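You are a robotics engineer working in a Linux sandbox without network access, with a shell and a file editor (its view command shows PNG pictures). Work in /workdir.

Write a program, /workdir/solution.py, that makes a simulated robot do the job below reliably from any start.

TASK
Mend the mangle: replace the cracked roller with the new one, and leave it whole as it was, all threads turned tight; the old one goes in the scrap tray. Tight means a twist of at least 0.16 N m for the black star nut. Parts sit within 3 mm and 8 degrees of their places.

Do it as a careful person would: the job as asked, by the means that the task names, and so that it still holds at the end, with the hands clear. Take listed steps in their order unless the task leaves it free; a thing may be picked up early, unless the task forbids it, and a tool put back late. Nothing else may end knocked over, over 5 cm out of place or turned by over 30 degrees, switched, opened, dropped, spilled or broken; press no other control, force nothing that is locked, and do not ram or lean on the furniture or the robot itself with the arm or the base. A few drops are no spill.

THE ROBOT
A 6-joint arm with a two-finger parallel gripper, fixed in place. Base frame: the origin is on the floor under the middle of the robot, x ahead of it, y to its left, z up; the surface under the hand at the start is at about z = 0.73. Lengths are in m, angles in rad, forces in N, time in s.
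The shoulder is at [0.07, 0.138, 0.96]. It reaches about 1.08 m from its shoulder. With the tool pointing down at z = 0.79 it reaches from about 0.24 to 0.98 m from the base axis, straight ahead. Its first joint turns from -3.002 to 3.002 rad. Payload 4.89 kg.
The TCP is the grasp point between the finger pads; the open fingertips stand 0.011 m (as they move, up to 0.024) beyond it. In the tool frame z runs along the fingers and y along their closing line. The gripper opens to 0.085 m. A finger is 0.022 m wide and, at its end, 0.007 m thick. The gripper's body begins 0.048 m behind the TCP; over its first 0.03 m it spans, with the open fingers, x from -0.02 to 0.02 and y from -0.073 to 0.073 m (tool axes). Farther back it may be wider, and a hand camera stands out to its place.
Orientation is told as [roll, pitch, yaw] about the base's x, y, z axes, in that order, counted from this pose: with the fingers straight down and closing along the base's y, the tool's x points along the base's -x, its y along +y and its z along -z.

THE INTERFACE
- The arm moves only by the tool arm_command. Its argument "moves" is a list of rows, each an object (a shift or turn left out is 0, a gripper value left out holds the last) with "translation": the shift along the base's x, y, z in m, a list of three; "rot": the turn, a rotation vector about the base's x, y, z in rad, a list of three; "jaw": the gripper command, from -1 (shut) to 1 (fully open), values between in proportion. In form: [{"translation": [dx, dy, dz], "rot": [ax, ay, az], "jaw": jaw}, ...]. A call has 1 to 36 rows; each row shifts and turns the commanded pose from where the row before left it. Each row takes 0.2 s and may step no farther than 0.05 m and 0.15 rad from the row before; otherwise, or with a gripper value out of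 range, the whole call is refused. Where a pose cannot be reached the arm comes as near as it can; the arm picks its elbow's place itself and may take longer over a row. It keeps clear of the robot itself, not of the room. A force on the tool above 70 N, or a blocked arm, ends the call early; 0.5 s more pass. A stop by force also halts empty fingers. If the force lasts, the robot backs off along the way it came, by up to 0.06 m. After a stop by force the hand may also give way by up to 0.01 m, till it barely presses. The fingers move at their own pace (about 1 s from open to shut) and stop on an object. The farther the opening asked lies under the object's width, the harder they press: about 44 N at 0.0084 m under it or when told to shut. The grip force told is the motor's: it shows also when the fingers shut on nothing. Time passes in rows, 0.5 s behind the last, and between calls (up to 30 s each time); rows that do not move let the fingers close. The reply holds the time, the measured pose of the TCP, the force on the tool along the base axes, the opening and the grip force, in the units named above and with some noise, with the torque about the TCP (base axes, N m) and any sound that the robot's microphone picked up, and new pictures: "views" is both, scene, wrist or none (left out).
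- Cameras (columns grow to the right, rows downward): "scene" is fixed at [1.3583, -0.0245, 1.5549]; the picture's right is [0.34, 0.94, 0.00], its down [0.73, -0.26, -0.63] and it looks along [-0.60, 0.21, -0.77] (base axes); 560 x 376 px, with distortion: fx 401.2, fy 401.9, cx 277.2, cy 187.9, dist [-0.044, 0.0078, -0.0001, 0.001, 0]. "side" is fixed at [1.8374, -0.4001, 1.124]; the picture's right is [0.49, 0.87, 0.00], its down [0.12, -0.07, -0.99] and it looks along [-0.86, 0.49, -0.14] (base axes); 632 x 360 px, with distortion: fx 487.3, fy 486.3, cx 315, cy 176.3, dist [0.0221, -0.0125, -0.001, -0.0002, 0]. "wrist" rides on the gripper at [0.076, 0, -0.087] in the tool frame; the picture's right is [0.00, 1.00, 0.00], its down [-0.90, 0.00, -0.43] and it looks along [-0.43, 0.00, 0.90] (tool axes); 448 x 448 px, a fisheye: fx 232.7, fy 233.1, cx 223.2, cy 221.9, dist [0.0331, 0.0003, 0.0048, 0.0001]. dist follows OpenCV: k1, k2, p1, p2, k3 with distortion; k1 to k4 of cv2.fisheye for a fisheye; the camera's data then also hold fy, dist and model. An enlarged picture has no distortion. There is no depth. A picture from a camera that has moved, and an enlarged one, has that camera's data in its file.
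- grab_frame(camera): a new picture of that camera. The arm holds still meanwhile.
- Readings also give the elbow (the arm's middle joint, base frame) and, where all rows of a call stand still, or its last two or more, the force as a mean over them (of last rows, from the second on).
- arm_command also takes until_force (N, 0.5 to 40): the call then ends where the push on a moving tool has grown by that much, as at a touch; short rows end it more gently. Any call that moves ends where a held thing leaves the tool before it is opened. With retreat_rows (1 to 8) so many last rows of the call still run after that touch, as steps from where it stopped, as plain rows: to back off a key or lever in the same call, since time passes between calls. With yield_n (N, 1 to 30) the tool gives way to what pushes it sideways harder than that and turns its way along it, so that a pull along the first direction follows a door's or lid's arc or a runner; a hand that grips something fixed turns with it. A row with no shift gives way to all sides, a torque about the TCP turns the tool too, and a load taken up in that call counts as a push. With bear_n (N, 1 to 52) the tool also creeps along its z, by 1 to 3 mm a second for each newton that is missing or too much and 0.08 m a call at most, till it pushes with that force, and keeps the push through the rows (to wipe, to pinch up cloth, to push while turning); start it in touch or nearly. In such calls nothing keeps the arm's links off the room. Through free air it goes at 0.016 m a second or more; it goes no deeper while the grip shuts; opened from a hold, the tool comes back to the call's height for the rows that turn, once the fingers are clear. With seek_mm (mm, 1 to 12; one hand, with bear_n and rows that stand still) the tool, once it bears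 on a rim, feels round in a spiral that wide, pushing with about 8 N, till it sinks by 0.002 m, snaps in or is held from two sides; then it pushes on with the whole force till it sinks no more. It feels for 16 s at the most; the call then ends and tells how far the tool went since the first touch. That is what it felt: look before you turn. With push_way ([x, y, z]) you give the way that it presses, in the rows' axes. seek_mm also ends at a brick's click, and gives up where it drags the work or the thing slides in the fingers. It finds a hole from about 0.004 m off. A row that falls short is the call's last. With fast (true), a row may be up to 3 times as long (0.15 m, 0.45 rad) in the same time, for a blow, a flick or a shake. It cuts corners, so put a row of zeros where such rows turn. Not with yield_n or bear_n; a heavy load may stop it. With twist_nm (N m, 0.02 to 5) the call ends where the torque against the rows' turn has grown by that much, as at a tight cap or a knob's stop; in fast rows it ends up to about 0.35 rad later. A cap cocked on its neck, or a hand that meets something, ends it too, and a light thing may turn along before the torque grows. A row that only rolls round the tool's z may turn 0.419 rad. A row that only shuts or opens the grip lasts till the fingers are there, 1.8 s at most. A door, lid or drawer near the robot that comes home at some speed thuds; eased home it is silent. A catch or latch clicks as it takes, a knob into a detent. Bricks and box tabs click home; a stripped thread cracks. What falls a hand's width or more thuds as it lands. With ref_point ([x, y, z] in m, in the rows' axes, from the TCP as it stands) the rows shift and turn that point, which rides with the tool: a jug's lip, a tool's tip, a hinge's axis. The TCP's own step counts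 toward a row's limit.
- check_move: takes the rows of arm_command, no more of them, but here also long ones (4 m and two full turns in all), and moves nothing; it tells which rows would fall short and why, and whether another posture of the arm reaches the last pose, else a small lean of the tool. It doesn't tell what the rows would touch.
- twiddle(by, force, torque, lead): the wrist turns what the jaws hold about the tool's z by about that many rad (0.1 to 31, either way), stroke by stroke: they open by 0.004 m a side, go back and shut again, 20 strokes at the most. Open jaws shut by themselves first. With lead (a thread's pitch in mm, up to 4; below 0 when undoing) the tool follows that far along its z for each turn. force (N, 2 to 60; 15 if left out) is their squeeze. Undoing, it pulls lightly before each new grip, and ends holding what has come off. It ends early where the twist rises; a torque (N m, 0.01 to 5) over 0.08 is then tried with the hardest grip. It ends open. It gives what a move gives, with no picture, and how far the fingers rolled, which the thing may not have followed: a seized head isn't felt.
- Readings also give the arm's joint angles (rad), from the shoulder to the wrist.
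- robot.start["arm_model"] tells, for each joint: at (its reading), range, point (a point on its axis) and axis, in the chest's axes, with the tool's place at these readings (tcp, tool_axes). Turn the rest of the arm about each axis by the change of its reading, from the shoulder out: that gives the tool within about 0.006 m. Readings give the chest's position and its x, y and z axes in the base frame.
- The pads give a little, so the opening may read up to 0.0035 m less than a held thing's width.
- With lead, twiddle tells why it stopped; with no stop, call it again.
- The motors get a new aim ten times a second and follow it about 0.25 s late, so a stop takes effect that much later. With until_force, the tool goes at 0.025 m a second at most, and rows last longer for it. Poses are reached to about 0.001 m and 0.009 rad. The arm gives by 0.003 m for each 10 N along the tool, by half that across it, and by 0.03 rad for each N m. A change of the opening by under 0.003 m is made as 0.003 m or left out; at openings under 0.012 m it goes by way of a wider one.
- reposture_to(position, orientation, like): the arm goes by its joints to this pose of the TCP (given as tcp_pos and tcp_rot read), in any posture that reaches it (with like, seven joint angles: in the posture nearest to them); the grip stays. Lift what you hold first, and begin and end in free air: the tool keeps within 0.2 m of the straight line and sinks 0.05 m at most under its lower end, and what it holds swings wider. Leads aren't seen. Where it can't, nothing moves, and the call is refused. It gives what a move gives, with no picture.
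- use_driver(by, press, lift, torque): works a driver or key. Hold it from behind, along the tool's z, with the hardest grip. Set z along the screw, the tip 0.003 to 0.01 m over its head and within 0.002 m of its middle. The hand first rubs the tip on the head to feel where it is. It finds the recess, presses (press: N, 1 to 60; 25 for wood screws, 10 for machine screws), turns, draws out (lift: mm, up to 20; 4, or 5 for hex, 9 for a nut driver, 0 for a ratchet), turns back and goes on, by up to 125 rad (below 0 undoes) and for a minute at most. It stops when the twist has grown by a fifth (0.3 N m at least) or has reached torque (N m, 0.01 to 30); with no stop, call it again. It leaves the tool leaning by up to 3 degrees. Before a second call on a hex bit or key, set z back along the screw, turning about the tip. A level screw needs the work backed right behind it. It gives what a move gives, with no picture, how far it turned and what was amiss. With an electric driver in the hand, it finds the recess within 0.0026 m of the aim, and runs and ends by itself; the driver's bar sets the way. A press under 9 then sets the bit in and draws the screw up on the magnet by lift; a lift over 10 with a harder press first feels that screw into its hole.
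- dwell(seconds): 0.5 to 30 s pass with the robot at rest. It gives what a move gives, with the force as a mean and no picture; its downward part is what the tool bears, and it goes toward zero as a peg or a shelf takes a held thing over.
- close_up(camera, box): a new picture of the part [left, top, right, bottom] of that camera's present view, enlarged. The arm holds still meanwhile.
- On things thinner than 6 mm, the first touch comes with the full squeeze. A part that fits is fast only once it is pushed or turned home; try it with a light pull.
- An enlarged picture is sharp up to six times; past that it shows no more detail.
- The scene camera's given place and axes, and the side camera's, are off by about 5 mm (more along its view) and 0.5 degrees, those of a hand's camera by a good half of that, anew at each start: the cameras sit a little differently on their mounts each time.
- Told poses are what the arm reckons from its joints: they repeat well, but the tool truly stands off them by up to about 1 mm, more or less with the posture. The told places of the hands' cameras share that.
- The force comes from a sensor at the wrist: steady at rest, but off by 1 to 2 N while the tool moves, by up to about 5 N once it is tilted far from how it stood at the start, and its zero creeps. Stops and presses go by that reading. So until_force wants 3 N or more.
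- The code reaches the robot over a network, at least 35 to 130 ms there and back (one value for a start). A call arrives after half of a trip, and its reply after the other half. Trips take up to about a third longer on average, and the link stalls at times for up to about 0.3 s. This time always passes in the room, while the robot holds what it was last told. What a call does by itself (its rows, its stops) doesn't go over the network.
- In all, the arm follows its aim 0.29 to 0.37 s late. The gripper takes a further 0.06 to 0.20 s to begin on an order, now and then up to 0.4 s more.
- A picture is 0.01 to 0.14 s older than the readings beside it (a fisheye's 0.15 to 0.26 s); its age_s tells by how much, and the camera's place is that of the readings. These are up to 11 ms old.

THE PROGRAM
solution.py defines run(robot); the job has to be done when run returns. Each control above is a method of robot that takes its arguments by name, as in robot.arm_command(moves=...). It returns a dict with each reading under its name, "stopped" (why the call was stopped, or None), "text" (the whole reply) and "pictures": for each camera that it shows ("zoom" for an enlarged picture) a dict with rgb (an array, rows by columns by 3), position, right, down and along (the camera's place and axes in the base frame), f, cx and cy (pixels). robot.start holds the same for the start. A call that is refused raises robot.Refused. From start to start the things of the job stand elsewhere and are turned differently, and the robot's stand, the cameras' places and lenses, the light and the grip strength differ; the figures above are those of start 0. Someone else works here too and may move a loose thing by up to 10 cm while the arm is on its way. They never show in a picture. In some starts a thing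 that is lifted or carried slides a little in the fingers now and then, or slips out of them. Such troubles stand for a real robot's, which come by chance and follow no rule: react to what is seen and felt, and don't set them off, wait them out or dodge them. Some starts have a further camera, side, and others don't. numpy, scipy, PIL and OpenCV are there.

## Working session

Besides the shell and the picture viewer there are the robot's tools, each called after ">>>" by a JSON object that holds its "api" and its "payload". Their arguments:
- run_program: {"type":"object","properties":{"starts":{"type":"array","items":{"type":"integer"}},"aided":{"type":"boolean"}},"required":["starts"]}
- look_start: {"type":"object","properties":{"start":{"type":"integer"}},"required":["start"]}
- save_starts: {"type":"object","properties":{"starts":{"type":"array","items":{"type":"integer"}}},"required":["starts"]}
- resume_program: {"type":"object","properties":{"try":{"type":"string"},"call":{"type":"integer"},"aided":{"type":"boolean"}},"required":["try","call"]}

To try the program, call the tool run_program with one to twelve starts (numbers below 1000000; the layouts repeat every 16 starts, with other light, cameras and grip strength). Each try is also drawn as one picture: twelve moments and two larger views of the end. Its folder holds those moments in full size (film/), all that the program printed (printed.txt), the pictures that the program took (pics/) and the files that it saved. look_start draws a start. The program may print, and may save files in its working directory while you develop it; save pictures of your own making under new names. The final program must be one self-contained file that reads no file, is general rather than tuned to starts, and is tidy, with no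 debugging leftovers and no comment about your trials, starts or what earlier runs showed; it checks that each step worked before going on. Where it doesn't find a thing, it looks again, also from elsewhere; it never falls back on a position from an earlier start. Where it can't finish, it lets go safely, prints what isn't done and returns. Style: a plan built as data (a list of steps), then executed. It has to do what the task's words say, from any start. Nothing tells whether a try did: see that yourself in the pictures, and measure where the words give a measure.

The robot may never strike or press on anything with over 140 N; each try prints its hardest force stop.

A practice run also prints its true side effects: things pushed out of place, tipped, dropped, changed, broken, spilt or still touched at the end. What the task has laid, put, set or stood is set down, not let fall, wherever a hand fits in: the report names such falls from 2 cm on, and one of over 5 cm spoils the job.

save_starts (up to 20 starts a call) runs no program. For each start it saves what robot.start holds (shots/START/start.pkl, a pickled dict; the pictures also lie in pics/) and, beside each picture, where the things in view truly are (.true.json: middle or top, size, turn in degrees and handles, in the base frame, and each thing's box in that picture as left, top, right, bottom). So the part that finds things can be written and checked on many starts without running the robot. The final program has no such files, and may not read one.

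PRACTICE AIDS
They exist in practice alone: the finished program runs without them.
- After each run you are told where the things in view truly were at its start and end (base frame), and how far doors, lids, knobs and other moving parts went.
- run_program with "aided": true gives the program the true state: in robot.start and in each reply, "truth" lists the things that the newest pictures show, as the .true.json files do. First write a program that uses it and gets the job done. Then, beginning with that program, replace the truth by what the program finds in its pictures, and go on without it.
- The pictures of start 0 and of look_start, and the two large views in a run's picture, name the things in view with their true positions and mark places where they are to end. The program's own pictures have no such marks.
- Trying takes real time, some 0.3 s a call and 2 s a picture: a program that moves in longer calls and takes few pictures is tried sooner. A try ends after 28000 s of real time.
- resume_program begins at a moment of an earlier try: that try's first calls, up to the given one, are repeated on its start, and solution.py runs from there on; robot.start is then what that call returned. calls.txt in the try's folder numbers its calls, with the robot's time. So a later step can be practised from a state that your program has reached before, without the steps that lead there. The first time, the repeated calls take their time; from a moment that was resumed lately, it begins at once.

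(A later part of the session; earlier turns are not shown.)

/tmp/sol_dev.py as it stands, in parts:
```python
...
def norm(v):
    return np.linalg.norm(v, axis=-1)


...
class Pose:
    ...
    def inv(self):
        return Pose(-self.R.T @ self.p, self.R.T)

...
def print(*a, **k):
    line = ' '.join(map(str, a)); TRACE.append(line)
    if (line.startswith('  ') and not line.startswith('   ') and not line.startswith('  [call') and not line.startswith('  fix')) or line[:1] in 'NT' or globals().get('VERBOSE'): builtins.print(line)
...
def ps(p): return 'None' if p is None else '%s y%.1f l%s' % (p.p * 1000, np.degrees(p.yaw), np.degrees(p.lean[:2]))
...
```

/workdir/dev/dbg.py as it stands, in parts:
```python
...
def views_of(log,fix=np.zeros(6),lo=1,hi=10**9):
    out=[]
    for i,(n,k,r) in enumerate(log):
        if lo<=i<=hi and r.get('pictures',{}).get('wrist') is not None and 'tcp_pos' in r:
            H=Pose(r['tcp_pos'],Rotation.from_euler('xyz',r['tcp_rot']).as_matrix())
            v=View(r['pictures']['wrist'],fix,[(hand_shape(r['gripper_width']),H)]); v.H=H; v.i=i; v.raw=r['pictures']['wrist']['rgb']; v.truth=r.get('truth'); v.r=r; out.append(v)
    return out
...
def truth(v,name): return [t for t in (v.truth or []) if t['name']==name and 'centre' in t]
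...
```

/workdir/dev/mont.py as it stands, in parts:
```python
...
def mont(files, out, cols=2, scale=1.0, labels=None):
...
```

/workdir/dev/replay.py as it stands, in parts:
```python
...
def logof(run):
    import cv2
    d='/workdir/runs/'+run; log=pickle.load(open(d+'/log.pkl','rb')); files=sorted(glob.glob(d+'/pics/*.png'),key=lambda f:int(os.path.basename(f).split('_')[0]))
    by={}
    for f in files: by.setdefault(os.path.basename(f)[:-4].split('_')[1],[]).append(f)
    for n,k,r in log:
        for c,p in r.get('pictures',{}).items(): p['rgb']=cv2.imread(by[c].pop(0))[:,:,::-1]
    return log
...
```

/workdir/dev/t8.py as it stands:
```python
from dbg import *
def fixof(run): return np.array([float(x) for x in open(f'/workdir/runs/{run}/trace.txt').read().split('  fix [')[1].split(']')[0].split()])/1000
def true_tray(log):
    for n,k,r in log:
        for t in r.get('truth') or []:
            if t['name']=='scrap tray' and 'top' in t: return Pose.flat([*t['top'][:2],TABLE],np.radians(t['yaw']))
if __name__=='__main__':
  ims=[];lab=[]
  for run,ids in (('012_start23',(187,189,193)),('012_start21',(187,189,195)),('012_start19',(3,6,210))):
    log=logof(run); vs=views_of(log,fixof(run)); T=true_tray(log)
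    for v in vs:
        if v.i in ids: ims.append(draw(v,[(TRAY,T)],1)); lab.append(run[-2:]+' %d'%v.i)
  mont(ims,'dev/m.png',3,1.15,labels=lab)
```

>>> {"api": "run_program", "payload": {"starts": [5,14,2,6,7,4], "aided": true}}

```text
start 5: the program ran to its end; ended at 784 s after 693 calls; force stops 0; side effects: none; picture: runs/016_start5/film.png
truly, at the start (base frame, m): mangle middle [0.787, 0.152, 0.795], turned 0.0 degrees; new roller middle [0.882, 0.385, 0.757], turned -31.0 degrees; pressure block middle [0.669, 0.151, 0.813], turned 0.0 degrees; pressure block middle [0.859, 0.152, 0.812], turned 0.0 degrees; wooden spring bar middle [0.764, 0.152, 0.832], turned 0.0 degrees; black star nut middle [0.644, 0.151, 0.846], turned 0.0 degrees; black star nut middle [0.884, 0.152, 0.846], turned 0.0 degrees; cracked roller middle [0.764, 0.151, 0.79], turned 0.0 degrees; scrap tray top [0.51, 0.52, 0.734], turned -57.0 degrees
truly, at the end (base frame, m): mangle middle [0.787, 0.152, 0.795], turned 0.0 degrees; new roller middle [0.882, 0.385, 0.757], turned -31.0 degrees; pressure block middle [0.669, 0.151, 0.812], turned 1.0 degrees; pressure block middle [0.859, 0.153, 0.812], turned 1.0 degrees; wooden spring bar middle [0.764, 0.152, 0.831], turned 1.0 degrees; black star nut middle [0.644, 0.151, 0.845], turned 60.0 degrees; black star nut middle [0.884, 0.152, 0.845], turned -109.0 degrees; cracked roller middle [0.764, 0.151, 0.79], turned 0.0 degrees; scrap tray top [0.51, 0.52, 0.734], turned -57.0 degrees; roller cradle middle [0.882, 0.385, 0.739], turned -31.0 degrees; scrap tray middle [0.51, 0.52, 0.745], turned -57.0 degrees
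The mangle is mended.
  [end call 693, t 784, real 1483]

start 14: the program ran to its end; ended at 688 s after 549 calls; force stops 0; side effects: none; picture: runs/016_start14/film.png
truly, at the start (base frame, m): mangle middle [0.476, -0.637, 0.795], turned -74.0 degrees; new roller middle [0.678, -0.54, 0.757], turned -82.0 degrees; pressure block middle [0.442, -0.524, 0.813], turned -74.0 degrees; pressure block middle [0.496, -0.706, 0.812], turned -74.0 degrees; wooden spring bar middle [0.47, -0.615, 0.832], turned -74.0 degrees; black star nut middle [0.435, -0.5, 0.846], turned -74.0 degrees; black star nut middle [0.503, -0.73, 0.846], turned -74.0 degrees; cracked roller middle [0.469, -0.615, 0.79], turned -74.0 degrees; scrap tray top [0.553, -0.214, 0.734], turned -105.0 degrees; scrap tray middle [0.553, -0.214, 0.745], turned -105.0 degrees
truly, at the end (base frame, m): mangle middle [0.476, -0.636, 0.795], turned -74.0 degrees; new roller middle [0.678, -0.54, 0.757], turned -82.0 degrees; pressure block middle [0.443, -0.524, 0.812], turned -74.0 degrees; pressure block middle [0.497, -0.706, 0.812], turned -74.0 degrees; wooden spring bar middle [0.469, -0.614, 0.831], turned -74.0 degrees; black star nut middle [0.436, -0.5, 0.845], turned -115.0 degrees; black star nut middle [0.503, -0.73, 0.845], turned -116.0 degrees; cracked roller middle [0.469, -0.615, 0.79], turned -74.0 degrees; scrap tray top [0.553, -0.214, 0.734], turned -105.0 degrees; roller cradle middle [0.678, -0.54, 0.739], turned -82.0 degrees
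The mangle is mended.
  [end call 549, t 688, real 1343]

start 2: the program ran to its end; ended at 232 s after 167 calls; force stops 0; side effects: none; picture: runs/016_start2/film.png
truly, at the start (base frame, m): mangle middle [0.758, 0.091, 0.795], turned -54.0 degrees; new roller middle [0.812, 0.298, 0.757], turned -65.0 degrees; pressure block middle [0.69, 0.187, 0.813], turned -54.0 degrees; pressure block middle [0.8, 0.032, 0.812], turned -54.0 degrees; wooden spring bar middle [0.746, 0.11, 0.832], turned -54.0 degrees; black star nut middle [0.676, 0.207, 0.846], turned -54.0 degrees; black star nut middle [0.815, 0.012, 0.846], turned -54.0 degrees; cracked roller middle [0.745, 0.109, 0.79], turned -54.0 degrees; scrap tray top [0.459, 0.462, 0.734], turned -27.0 degrees
truly, at the end (base frame, m): mangle middle [0.758, 0.091, 0.795], turned -54.0 degrees; new roller middle [0.812, 0.298, 0.757], turned -65.0 degrees; pressure block middle [0.69, 0.186, 0.813], turned -54.0 degrees; pressure block middle [0.801, 0.032, 0.812], turned -54.0 degrees; wooden spring bar middle [0.746, 0.109, 0.832], turned -54.0 degrees; black star nut middle [0.676, 0.207, 0.846], turned -149.0 degrees; black star nut middle [0.815, 0.012, 0.846], turned -20.0 degrees; cracked roller middle [0.745, 0.109, 0.79], turned -54.0 degrees; scrap tray top [0.459, 0.462, 0.734], turned -27.0 degrees; roller cradle middle [0.812, 0.298, 0.739], turned -65.0 degrees
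The mangle is mended.
  [end call 167, t 232, real 339]

start 6: the program ran to its end; ended at 247 s after 171 calls; force stops 0; side effects: none; picture: runs/016_start6/film.png
truly, at the start (base frame, m): mangle middle [0.498, 0.638, 0.795], turned 32.0 degrees; new roller middle [0.472, 0.83, 0.757], turned 3.0 degrees; pressure block middle [0.399, 0.575, 0.813], turned 32.0 degrees; pressure block middle [0.56, 0.676, 0.812], turned 32.0 degrees; wooden spring bar middle [0.479, 0.627, 0.832], turned 32.0 degrees; black star nut middle [0.378, 0.562, 0.846], turned 32.0 degrees; black star nut middle [0.581, 0.69, 0.846], turned 32.0 degrees; cracked roller middle [0.479, 0.625, 0.79], turned 32.0 degrees; scrap tray top [0.138, 0.714, 0.734], turned -20.0 degrees
truly, at the end (base frame, m): mangle middle [0.498, 0.638, 0.795], turned 32.0 degrees; new roller middle [0.472, 0.83, 0.757], turned 3.0 degrees; pressure block middle [0.399, 0.576, 0.813], turned 32.0 degrees; pressure block middle [0.56, 0.677, 0.812], turned 32.0 degrees; wooden spring bar middle [0.479, 0.627, 0.832], turned 32.0 degrees; black star nut middle [0.378, 0.562, 0.846], turned -65.0 degrees; black star nut middle [0.581, 0.69, 0.846], turned 67.0 degrees; cracked roller middle [0.48, 0.625, 0.79], turned 32.0 degrees; scrap tray top [0.138, 0.714, 0.734], turned -20.0 degrees; roller cradle middle [0.472, 0.83, 0.739], turned 3.0 degrees; mangle leaflet middle [0.495, 1.046, 0.863], turned -4.0 degrees
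truly, parts that move: airer winch crank turns from 0 (shut) to 1440 (open) degrees: 0 at the start, 0 to 0 on the way, 0 at the end
The mangle is mended.
  [end call 171, t 247, real 359]

start 7: the program ran to its end; ended at 290 s after 196 calls; force stops 0; side effects: none; picture: runs/016_start7/film.png
truly, at the start (base frame, m): mangle middle [0.387, -0.575, 0.795], turned -141.0 degrees; new roller middle [0.603, -0.668, 0.757], turned -138.0 degrees; pressure block middle [0.479, -0.501, 0.813], turned -141.0 degrees; pressure block middle [0.33, -0.62, 0.812], turned -141.0 degrees; wooden spring bar middle [0.405, -0.561, 0.832], turned -141.0 degrees; black star nut middle [0.498, -0.486, 0.846], turned -141.0 degrees; black star nut middle [0.311, -0.636, 0.846], turned -141.0 degrees; cracked roller middle [0.404, -0.56, 0.79], turned -141.0 degrees; scrap tray top [0.73, -0.307, 0.734], turned -130.0 degrees
truly, at the end (base frame, m): mangle middle [0.387, -0.575, 0.795], turned -141.0 degrees; new roller middle [0.603, -0.668, 0.757], turned -138.0 degrees; pressure block middle [0.478, -0.501, 0.813], turned -141.0 degrees; pressure block middle [0.33, -0.621, 0.812], turned -141.0 degrees; wooden spring bar middle [0.404, -0.561, 0.832], turned -141.0 degrees; black star nut middle [0.498, -0.486, 0.846], turned 109.0 degrees; black star nut middle [0.311, -0.636, 0.846], turned -136.0 degrees; cracked roller middle [0.404, -0.56, 0.79], turned -141.0 degrees; scrap tray top [0.73, -0.307, 0.734], turned -130.0 degrees; roller cradle middle [0.603, -0.668, 0.739], turned -138.0 degrees
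The mangle is mended.
  [end call 196, t 290, real 417]

start 4: the program ran to its end; ended at 240 s after 175 calls; force stops 0; side effects: none; picture: runs/016_start4/film.png
truly, at the start (base frame, m): mangle middle [0.709, 0.163, 0.795], turned -64.0 degrees; new roller middle [0.852, 0.302, 0.757], turned -38.0 degrees; pressure block middle [0.657, 0.268, 0.813], turned -64.0 degrees; pressure block middle [0.741, 0.098, 0.812], turned -64.0 degrees; wooden spring bar middle [0.7, 0.183, 0.832], turned -64.0 degrees; black star nut middle [0.646, 0.29, 0.846], turned -64.0 degrees; black star nut middle [0.752, 0.075, 0.846], turned -64.0 degrees; cracked roller middle [0.699, 0.183, 0.79], turned -64.0 degrees; scrap tray top [0.516, 0.458, 0.734], turned -63.0 degrees
truly, at the end (base frame, m): mangle middle [0.709, 0.163, 0.795], turned -64.0 degrees; new roller middle [0.852, 0.302, 0.757], turned -38.0 degrees; pressure block middle [0.657, 0.268, 0.813], turned -64.0 degrees; pressure block middle [0.741, 0.097, 0.812], turned -64.0 degrees; wooden spring bar middle [0.7, 0.182, 0.832], turned -64.0 degrees; black star nut middle [0.646, 0.29, 0.846], turned -160.0 degrees; black star nut middle [0.752, 0.075, 0.846], turned -28.0 degrees; cracked roller middle [0.698, 0.182, 0.79], turned -64.0 degrees; scrap tray top [0.516, 0.458, 0.734], turned -63.0 degrees; roller cradle middle [0.852, 0.302, 0.739], turned -38.0 degrees
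truly, parts that move: airer winch crank turns from 0 (shut) to 1440 (open) degrees: 0 at the start, 0 to 0 on the way, 0 at the end
The mangle is mended.
  [end call 175, t 240, real 341]
```

```bash
cd /workdir; for s in 5 14 2 7; do echo "=== $s"; grep '^X' runs/016_start$s/trace.txt | sed -e "s/'//g" | cut -c3-300; done
```

```text
=== 5
to N 0.00 -> 1.68: 5 4 4 4 5 5 36
to C 0.00 -> 0.22: 59
   truth b46/-94 p13/1 w32/1 p12/1 b46/0 [[0.825, 0.838]]
to N 1.68 -> -12.00: -2 -3 R -3 -3 R -3 -5
to C 0.22 -> 4.48: 34 62 39 41 69
alone C 4.48 -> 4.55: 59
   truth b49/-30 p13/3 w32/3 p12/3 b46/0 [[0.825, 0.838]]
break C 4.55 -> 3.95: 30 -15 -4 -3 2 -3 -4 -3 -5 -5 -3 -4 -3 -3 -3 -3 -3 -3 -4 -3
again C 3.95 -> 6.04: 2 1 2 3 2 2 3 2 1 2 2 2 1 R 2 2 3 2 3 1 2 1 2 2 1 1 2 2 2 2 1
   truth b49/-30 p13/3 w32/3 p12/3 b46/-85 [[0.825, 0.838]]
to C 6.04 -> -12.00: R -5 -4 R -4 -3 R -5 -4 R -6 -3
to N -12.00 -> 4.48: 4 4 4 3 3 R 2 3 4 3 3 R 3 2 2 26 41 R 53 65
alone N 4.48 -> 4.55: 55
   truth b46/-87 p13/2 w32/2 p12/2 b50/-131 [[0.825, 0.838]]
break N 4.55 -> 3.94: 38 -18 -28 -27 -2 -4 -2 2 -3 -3 -3 -3 -4 -5 -4 -4 -4 -5 -5 -5
again N 3.94 -> 6.04: 2 2 2 4 3 1 3 2 2 2 2 3 2 3 1 3 2 2 1 2 1 1 2 1 2 2 2 3 2 2
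   truth b46/-173 p13/0 w32/0 p12/0 b50/-131 [[0.825, 0.838]]
to C -12.00 -> 3.02: 4 3 R 2 2 R 1 2 R 3
second C 3.02 -> 10.02: 2 2 2 3 3 2 1 3 3 2 2 3 2 2 2 2 2 2 3 1 2 2 2 2 2 2 1 3 2 1 1 1 2 2 1 1 0 0 2 3 3 1 R 3 4 1 2 2 2 2 2 2 1 2 1 1 2 3 3 2 2 3 2 2 2 2 3 2 2 2 2 2 3 3 2 2 3 3 2 2 2 2 4 2 3 1 2 3 2 3 4 3 3 3 3 3 4 3 3 3 4
cycle N 6.04 -> 7.23: 3 1 2 1 3 3 3 3 4 3 3 5 3 4 3 4 4 4 4 2 4 3 4 1 2 3 4 4 3 4 2 5 5 4 4 3 1 3 3 2
cycle C 10.02 -> 11.22: 2 2 4 3 2 2 4 3 3 4 5 5 3 4 4 4 4 4 3 3 3 4 3 3 4 4 4 4 5 4 5 5 5 5 4 5 3 5 6 7
cycle N 7.23 -> 8.44: 4 4 6 4 5 4 4 4 4 5 6 6 5 6 6 6 7 5 7 6 6 5 6 6 6 7 8 7 8 9 7 8 8 9 10 8 11 8 8 12
cycle C 11.22 -> 12.42: 7 8 10 10 9 12 11 12 10 10 10 12 12 14 13 14 14 13 15 13 14 16 15 15 14 17 12 10 12 14 9 14 15 17 16 17 17 21 24 21
   truth b45/50 p12/0 w31/0 p12/0 b45/-93 [[0.825, 0.837]]
test N 8.44 -> 8.28: -7 -5 -1 -6 -5 -7 -4 -7 -3 -3 -6 -7 -8 -6
back N 8.28 -> 8.86: 11 9 12 14 9 7 13 18 19 19 22 21 21 24 22 24 28 25 25 29
test C 12.42 -> 12.26: -12 -13 -14 -15 -6 -12 -18 -18 -15 -14 -6 -18 -14 -14
back C 12.26 -> 12.63: 23 19 18 17 26 26 31 41 35 38 39 42 46
   truth b45/26 p12/0 w31/0 p12/0 b45/-109 [[0.825, 0.837]]
break N 8.86 -> 8.24: -12 -16 -12 -16 -15 -13 -11 -13 -9 -14 -13 -9 -12 -14 -13 -15 -14 -16 -14 -18
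   truth b45/60 p12/0 w31/0 p12/0 b45/-109 [[0.825, 0.837]]
=== 14
to N 0.00 -> 2.15: 5 6 5 4 4 5 6 17 47
to C 0.00 -> 0.47: 27 49
   truth b46/-170 p13/1 w32/1 p12/1 b46/-74 [[0.825, 0.838]]
to C 0.47 -> -11.98: R -3 -2 R -3 -3 R -2 -2
to N 2.15 -> 4.49: 24 55 25
alone N 4.49 -> 4.63: 26 49
   truth b46/-170 p13/1 w32/1 p12/1 b49/-80 [[0.825, 0.838]]
break N 4.63 -> 4.02: -2 -22 -28 -1 -2 -2 -1 -1 -2 -2 -1 -3 -2 -3 -1 -2 -3 -2 -2 -2
again N 4.02 -> 6.11: 4 3 4 3 4 4 4 3 3 4 4 5 4 3 3 5 3 3 4 4 4 4 4 4 3 3 3 3 4 4
   truth b46/104 p13/0 w32/0 p12/0 b49/-80 [[0.825, 0.838]]
to N 6.11 -> -12.01: -3 -4 R -4 -3 R -4 -1 R -3 -3
to C -11.98 -> 4.50: 5 4 4 6 3 R 3 3 4 6 4 R 4 4 4 4 5 R 4 4
alone C 4.50 -> 6.79: 4 4 3 4 5 4 4 4 4 4 4 5 4 4 4 5 4 3 4 4 5 5 4 6 5 5 4 5 6 6 5 6 43
   truth b49/63 p13/3 w32/0 p12/0 b45/-73 [[0.825, 0.839]]
break C 6.79 -> 6.18: 4 -19 -30 -29 -29 -30 -25 -3 -4 -22 -1 -2 -11 -20 -30 -2 -3 -3 -3 -3
again C 6.18 -> 6.52: 5 5 5 5 45
   truth b49/63 p13/2 w32/0 p12/0 b45/-58 [[0.825, 0.838]]
to N -12.01 -> 3.01: 4 4 R 3 4 R 3 4 R 4
second N 3.01 -> 9.99: 2 3 3 3 4 4 3 4 5 4 4 4 4 4 5 5 6 5 5 6 4 6 6 5 4 5 6 5 5 6 4 4 5 5 7 6 5 6 9 9 10 10 R 5 4 5 3 3 4 4 5 4 5 4 4 5 5 6 5 5 5 6 6 6 5 6 6 6 6 6 6 6 8 8 9 9 8 7 10 9 12 12 12 11 13 14 15 16 16 15 18 19 19 23 25 24 26 29 30 25 31
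cycle C 6.52 -> 7.71: 18 21 15 24 21 20 23 27 21 27 24 24 22 20 22 24 26 29 28 27 28 27 29 24 26 20 18 16 25 31 32 29 31 30 32 30 36 35 27 32
cycle N 9.99 -> 10.01: 54
cycle C 7.71 -> 8.30: 32 33 30 32 32 38 36 33 37 33 42 38 31 43 37 40 39 44 44 47
cycle N 10.01 -> 10.03: 56
   truth b45/-116 p12/0 w31/0 p12/0 b45/-140 [[0.825, 0.837]]
test C 8.30 -> 8.23: -9 -12 -14 -21 -24 -25 -27
back C 8.23 -> 8.38: 40 43 45 45 43 50
test N 10.03 -> 9.98: -11 -15 -21 -22 -26
back N 9.98 -> 9.99: 50
   truth b45/-115 p12/0 w31/0 p12/0 b45/-147 [[0.825, 0.837]]
break C 8.38 -> 7.78: -17 -26 -26 -28 -35 -34 -35 -40 -26 -35 -31 -27 -32 -32 -32 -29 -30 -31 -28 -26
   truth b45/-115 p12/0 w31/0 p12/0 b45/-117 [[0.825, 0.837]]
=== 2
to N 0.00 -> 1.91: 4 3 4 3 3 2 26 64
to C 0.00 -> 0.23: 31
   truth b46/-149 p13/1 w32/1 p12/1 b46/-55 [[0.825, 0.838]]
to C 0.23 -> 0.43: 21 14 43
to N 1.91 -> 1.96: 55
cycle C 0.43 -> 0.45: 48
cycle N 1.96 -> 1.96: 60
cycle C 0.45 -> 0.46: 52
cycle N 1.96 -> 1.98: 58
   truth b46/-149 p13/1 w32/1 p12/1 b46/-54 [[0.825, 0.838]]
test C 0.46 -> 0.43: -17 -21 -25 -26
back C 0.43 -> 0.45: 36 52
test N 1.98 -> 1.87: -6 -14 -7 -6 -11 -12 -16 -18 -23 -26
back N 1.87 -> 1.90: 40 60
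   truth b46/-149 p13/1 w32/1 p12/1 b46/-54 [[0.825, 0.838]]
break C 0.45 -> -0.18: -20 -25 -30 -2 -1 -3 -1 -2 -3 -2 -3 -1 -3 -2 -2 -2 -2 -2 -3 -4
   truth b46/-149 p13/1 w32/1 p12/1 b46/-20 [[0.825, 0.838]]
=== 7
to N 0.00 -> 2.16: 5 6 4 4 5 4 3 23 49
to C 0.00 -> 0.22: 54
   truth b46/109 p13/1 w32/1 p12/1 b46/-141 [[0.825, 0.838]]
to C 0.22 -> 0.29: 64
to N 2.16 -> 2.48: 41 30 20 22 51
cycle C 0.29 -> 0.30: 60
cycle N 2.48 -> 2.49: 58
cycle C 0.30 -> 0.31: 60
cycle N 2.49 -> 2.50: 63
   truth b46/109 p13/1 w32/1 p12/1 b46/-141 [[0.825, 0.838]]
test C 0.31 -> 0.15: -15 -13 -7 -8 -12 -15 -19 -21 -25 -1 -1 -1 -2 -1
back C 0.15 -> 0.75: 5 5 6 5 4 5 5 5 5 4 5 5 5 6 7 6 4 5 6 R 3
test N 2.50 -> 2.47: -17 -18 -23 -27
back N 2.47 -> 2.50: 44 61
   truth b46/109 p13/1 w32/1 p12/1 b46/-172 [[0.825, 0.838]]
break C 0.75 -> 0.13: -2 -2 -2 -1 -3 -3 -2 -3 -2 -2 -1 -2 -1 -1 0 -2 -2 -2 -2 -1
   truth b46/109 p13/1 w32/1 p12/1 b46/-136 [[0.825, 0.838]]
```

```bash
cd /workdir
cat > dev/t10.py <<'E'
from t8 import *
ims=[];lab=[]
for run,lo,hi in (('015_start14',59,102),('012_start25',74,82)):
    log=logof(run); vs=views_of(log,fixof(run),lo,hi)
    for v in vs:
        t=min(truth(v,'black star nut'),key=lambda t:norm(np.array(t['centre'])-v.H.p),default=None)
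        if t: print(run[-2:],v.i,'t %.1f'%v.r['t'],'hand',ps(v.H),'w %.1f'%(v.r['gripper_width']*1000),'true hold',v.H.inv()(t['centre'])*1000,'tilt',t['tilt'],t['foot_top_z'])
        if v.i in (59,61,64,73,81,89,91,94,97,102,76,79) and (run[-2:]=='14')==(v.i not in(76,79)): ims.append(cv2.resize(np.ascontiguousarray(v.raw[200:340,154:294,::-1]) if v.i not in (73,) else v.raw[:,:,::-1].copy(),(380,380),interpolation=cv2.INTER_CUBIC)); lab.append(run[-2:]+' %d'%v.i)
mont(ims,'dev/m.png',4,1,labels=lab)
log=logof('015_start14')
for i in (60,67,68): print(i,len(log[i][1]['moves']),log[i][1]['moves'][:2],log[i][2]['tcp_pos'],log[i][2]['gripper_width'],log[i][2].get('sound'))
log=logof('015_start5')
for i in (124,125,126,127): print(i,len(log[i][1]['moves']),log[i][1]['moves'][:1],log[i][2]['tcp_pos'],log[i][2]['gripper_width'],log[i][2].get('sound'))
print(log[126][2].keys())
E
python3 dev/t10.py
```

```text
14 59 t 131.3 hand [ 330.4 -444.8  906.2] y68.6 l[-0.1  0.2] w 29.4 true hold [  0.7   0.6 -21.2] tilt 0 [0.877, 0.893]
14 61 t 133.7 hand [ 329.4 -446.3  800. ] y65.9 l[ 1.4 -0.8] w 29.4 true hold [  0.5   0.9 -20. ] tilt 2 [0.771, 0.788]
14 64 t 140.7 hand [ 329.6 -445.7  762.2] y67.0 l[-10.6   4.5] w 29.4 true hold [  0.4   0.2 -20.5] tilt 11 [0.731, 0.753]
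14 67 t 144.2 hand [ 329.7 -445.4  905.2] y66.6 l[-10.7   4.3] w 29.4 true hold [  0.1   0.2 -20.6] tilt 11 [0.874, 0.896]
14 89 t 184.0 hand [ 329.8 -444.6  905.4] y-133.6 l[ 0.4 -0.4] w 29.4 true hold [  5.3  -0.4 -19.4] tilt 180 [0.878, 0.894]
14 91 t 187.1 hand [ 327.4 -449.5  797.8] y-121.5 l[ 9.7 -5.8] w 29.4 true hold [  5.   -0.9 -19.2] tilt 169 [0.766, 0.79]
14 94 t 193.9 hand [ 325.8 -448.7  762.7] y-131.3 l[ 18.6 -17.9] w 29.4 true hold [  5.4  -0.6 -19.2] tilt 155 [0.727, 0.76]
14 97 t 198.6 hand [ 328.6 -449.9  905.1] y-122.2 l[14.4 -7.2] w 29.4 true hold [  4.8  -0.5 -18.5] tilt 164 [0.872, 0.899]
14 99 t 201.0 hand [ 326.1 -450.2  800.7] y-128.1 l[ 21.5 -19. ] w 29.4 true hold [  5.2  -0.2 -18.5] tilt 152 [0.765, 0.799]
14 102 t 206.5 hand [ 325.2 -450.   762.8] y-125.3 l[ 21.7 -18.8] w 29.4 true hold [  4.7  -1.  -18.8] tilt 153 [0.727, 0.76]
25 74 t 174.2 hand [ 568.4 -182.9  906.2] y51.7 l[-0.6  0.7] w 29.6 true hold [ -0.    0.2 -20.2] tilt 1 [0.877, 0.894]
25 76 t 176.8 hand [ 568.6 -183.   799.6] y53.0 l[-0.5  0.2] w 29.6 true hold [  0.4  -0.3 -20.6] tilt 1 [0.771, 0.787]
25 79 t 183.3 hand [ 569.9 -182.3  759.5] y49.6 l[-7.4  6.6] w 29.6 true hold [ -0.3   0.4 -20.9] tilt 10 [0.728, 0.751]
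25 82 t 187.1 hand [ 569.7 -182.4  799.3] y49.6 l[-7.5  6.7] w 45.6 true hold [  4.9  -0.5 -61.4] tilt 0 [0.73, 0.746]
60 3 [{'translation': [-0.00018716459743287986, -0.000440040821768591, -0.03509587212843427], 'rot': [0.009557028391923265, -0.00539882673859594, -0.014951377314301914]}, {'translation': [-0.00018716459743287986, -0.000440040821768591, -0.03509587212843427], 'rot': [0.009557028391923265, -0.00539882673859594, -0.014951377314301914]}] [0.3293, -0.4465, 0.7998] 0.0294 None
67 1 [{'translation': [0, 0, 0]}] [0.3297, -0.4454, 0.9052] 0.0294 None
68 3 [{'translation': [-9.167492706777894e-06, 6.110940870790449e-05, -0.03292945101191406], 'rot': [0.001205841847201524, -0.00015330544521616088, -0.000747477168469564]}, {'translation': [-9.167492706777894e-06, 6.110940870790449e-05, -0.03292945101191406], 'rot': [0.001205841847201524, -0.00015330544521616088, -0.000747477168469564]}] [0.3295, -0.4449, 0.8064] 0.0 None
124 10 [{'translation': [0.0, 0.0, 0.0039000000000000033], 'rot': [0.0, 0.0, 0.0]}] [0.7523, 0.1525, 0.8908] 0.0279 None
125 1 [{'translation': [0.0, 0.0, 0.014189994523339688], 'rot': [0.0, 0.0, 0.0]}] [0.7521, 0.1523, 0.9053] 0.0279 None
126 4 [{'translation': [-0.007656922464596039, 0.029791893730546803, -2.250000000003638e-05], 'rot': [7.954476966131959e-05, -0.0007046562667389389, -0.00140649356998584]}] [0.7213, 0.2716, 0.9053] 0.0 None
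127 1 [{'jaw': 0.17647058823529416}] [0.7214, 0.2717, 0.9056] 0.0503 None
dict_keys(['stopped', 't', 'tcp_pos', 'tcp_rot', 'wrist_force', 'moment', 'gripper_width', 'grasp_force', 'joint angles', 'elbow', "joints allow a turn about the tool's z of", 'chest position', 'chest axes', 'heard', 'stopped in row 4', 'truth', 'pictures'])
```

View /workdir/dev/m.png

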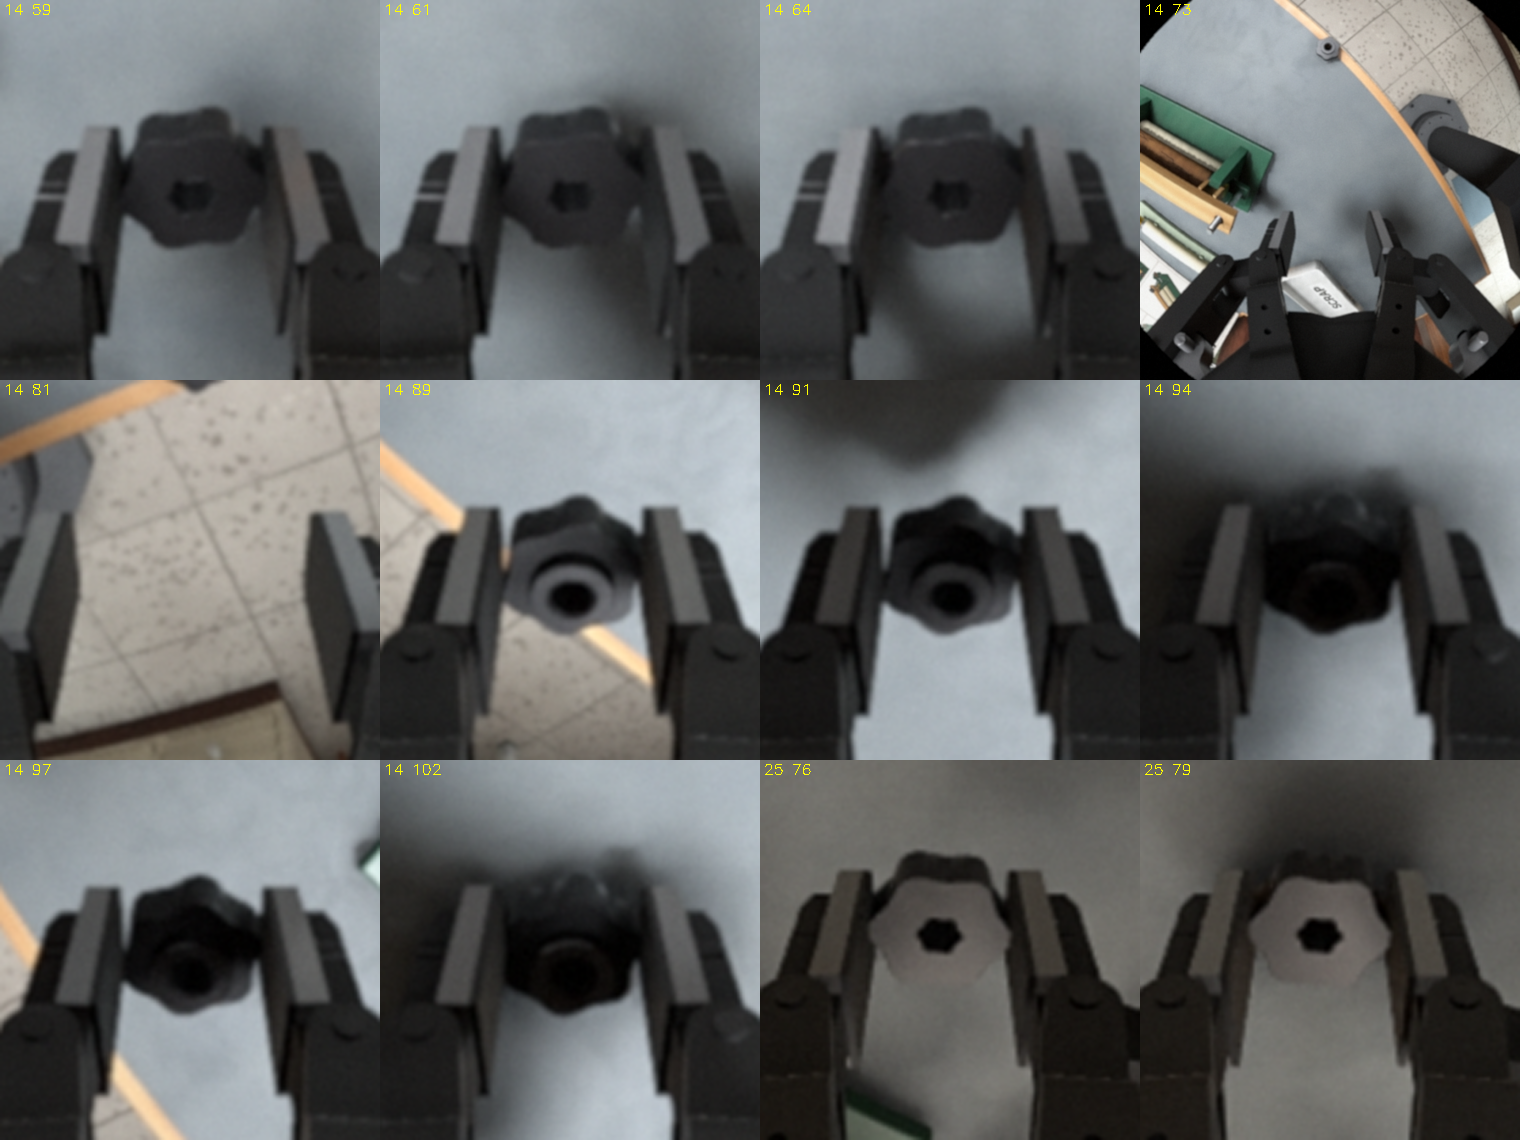

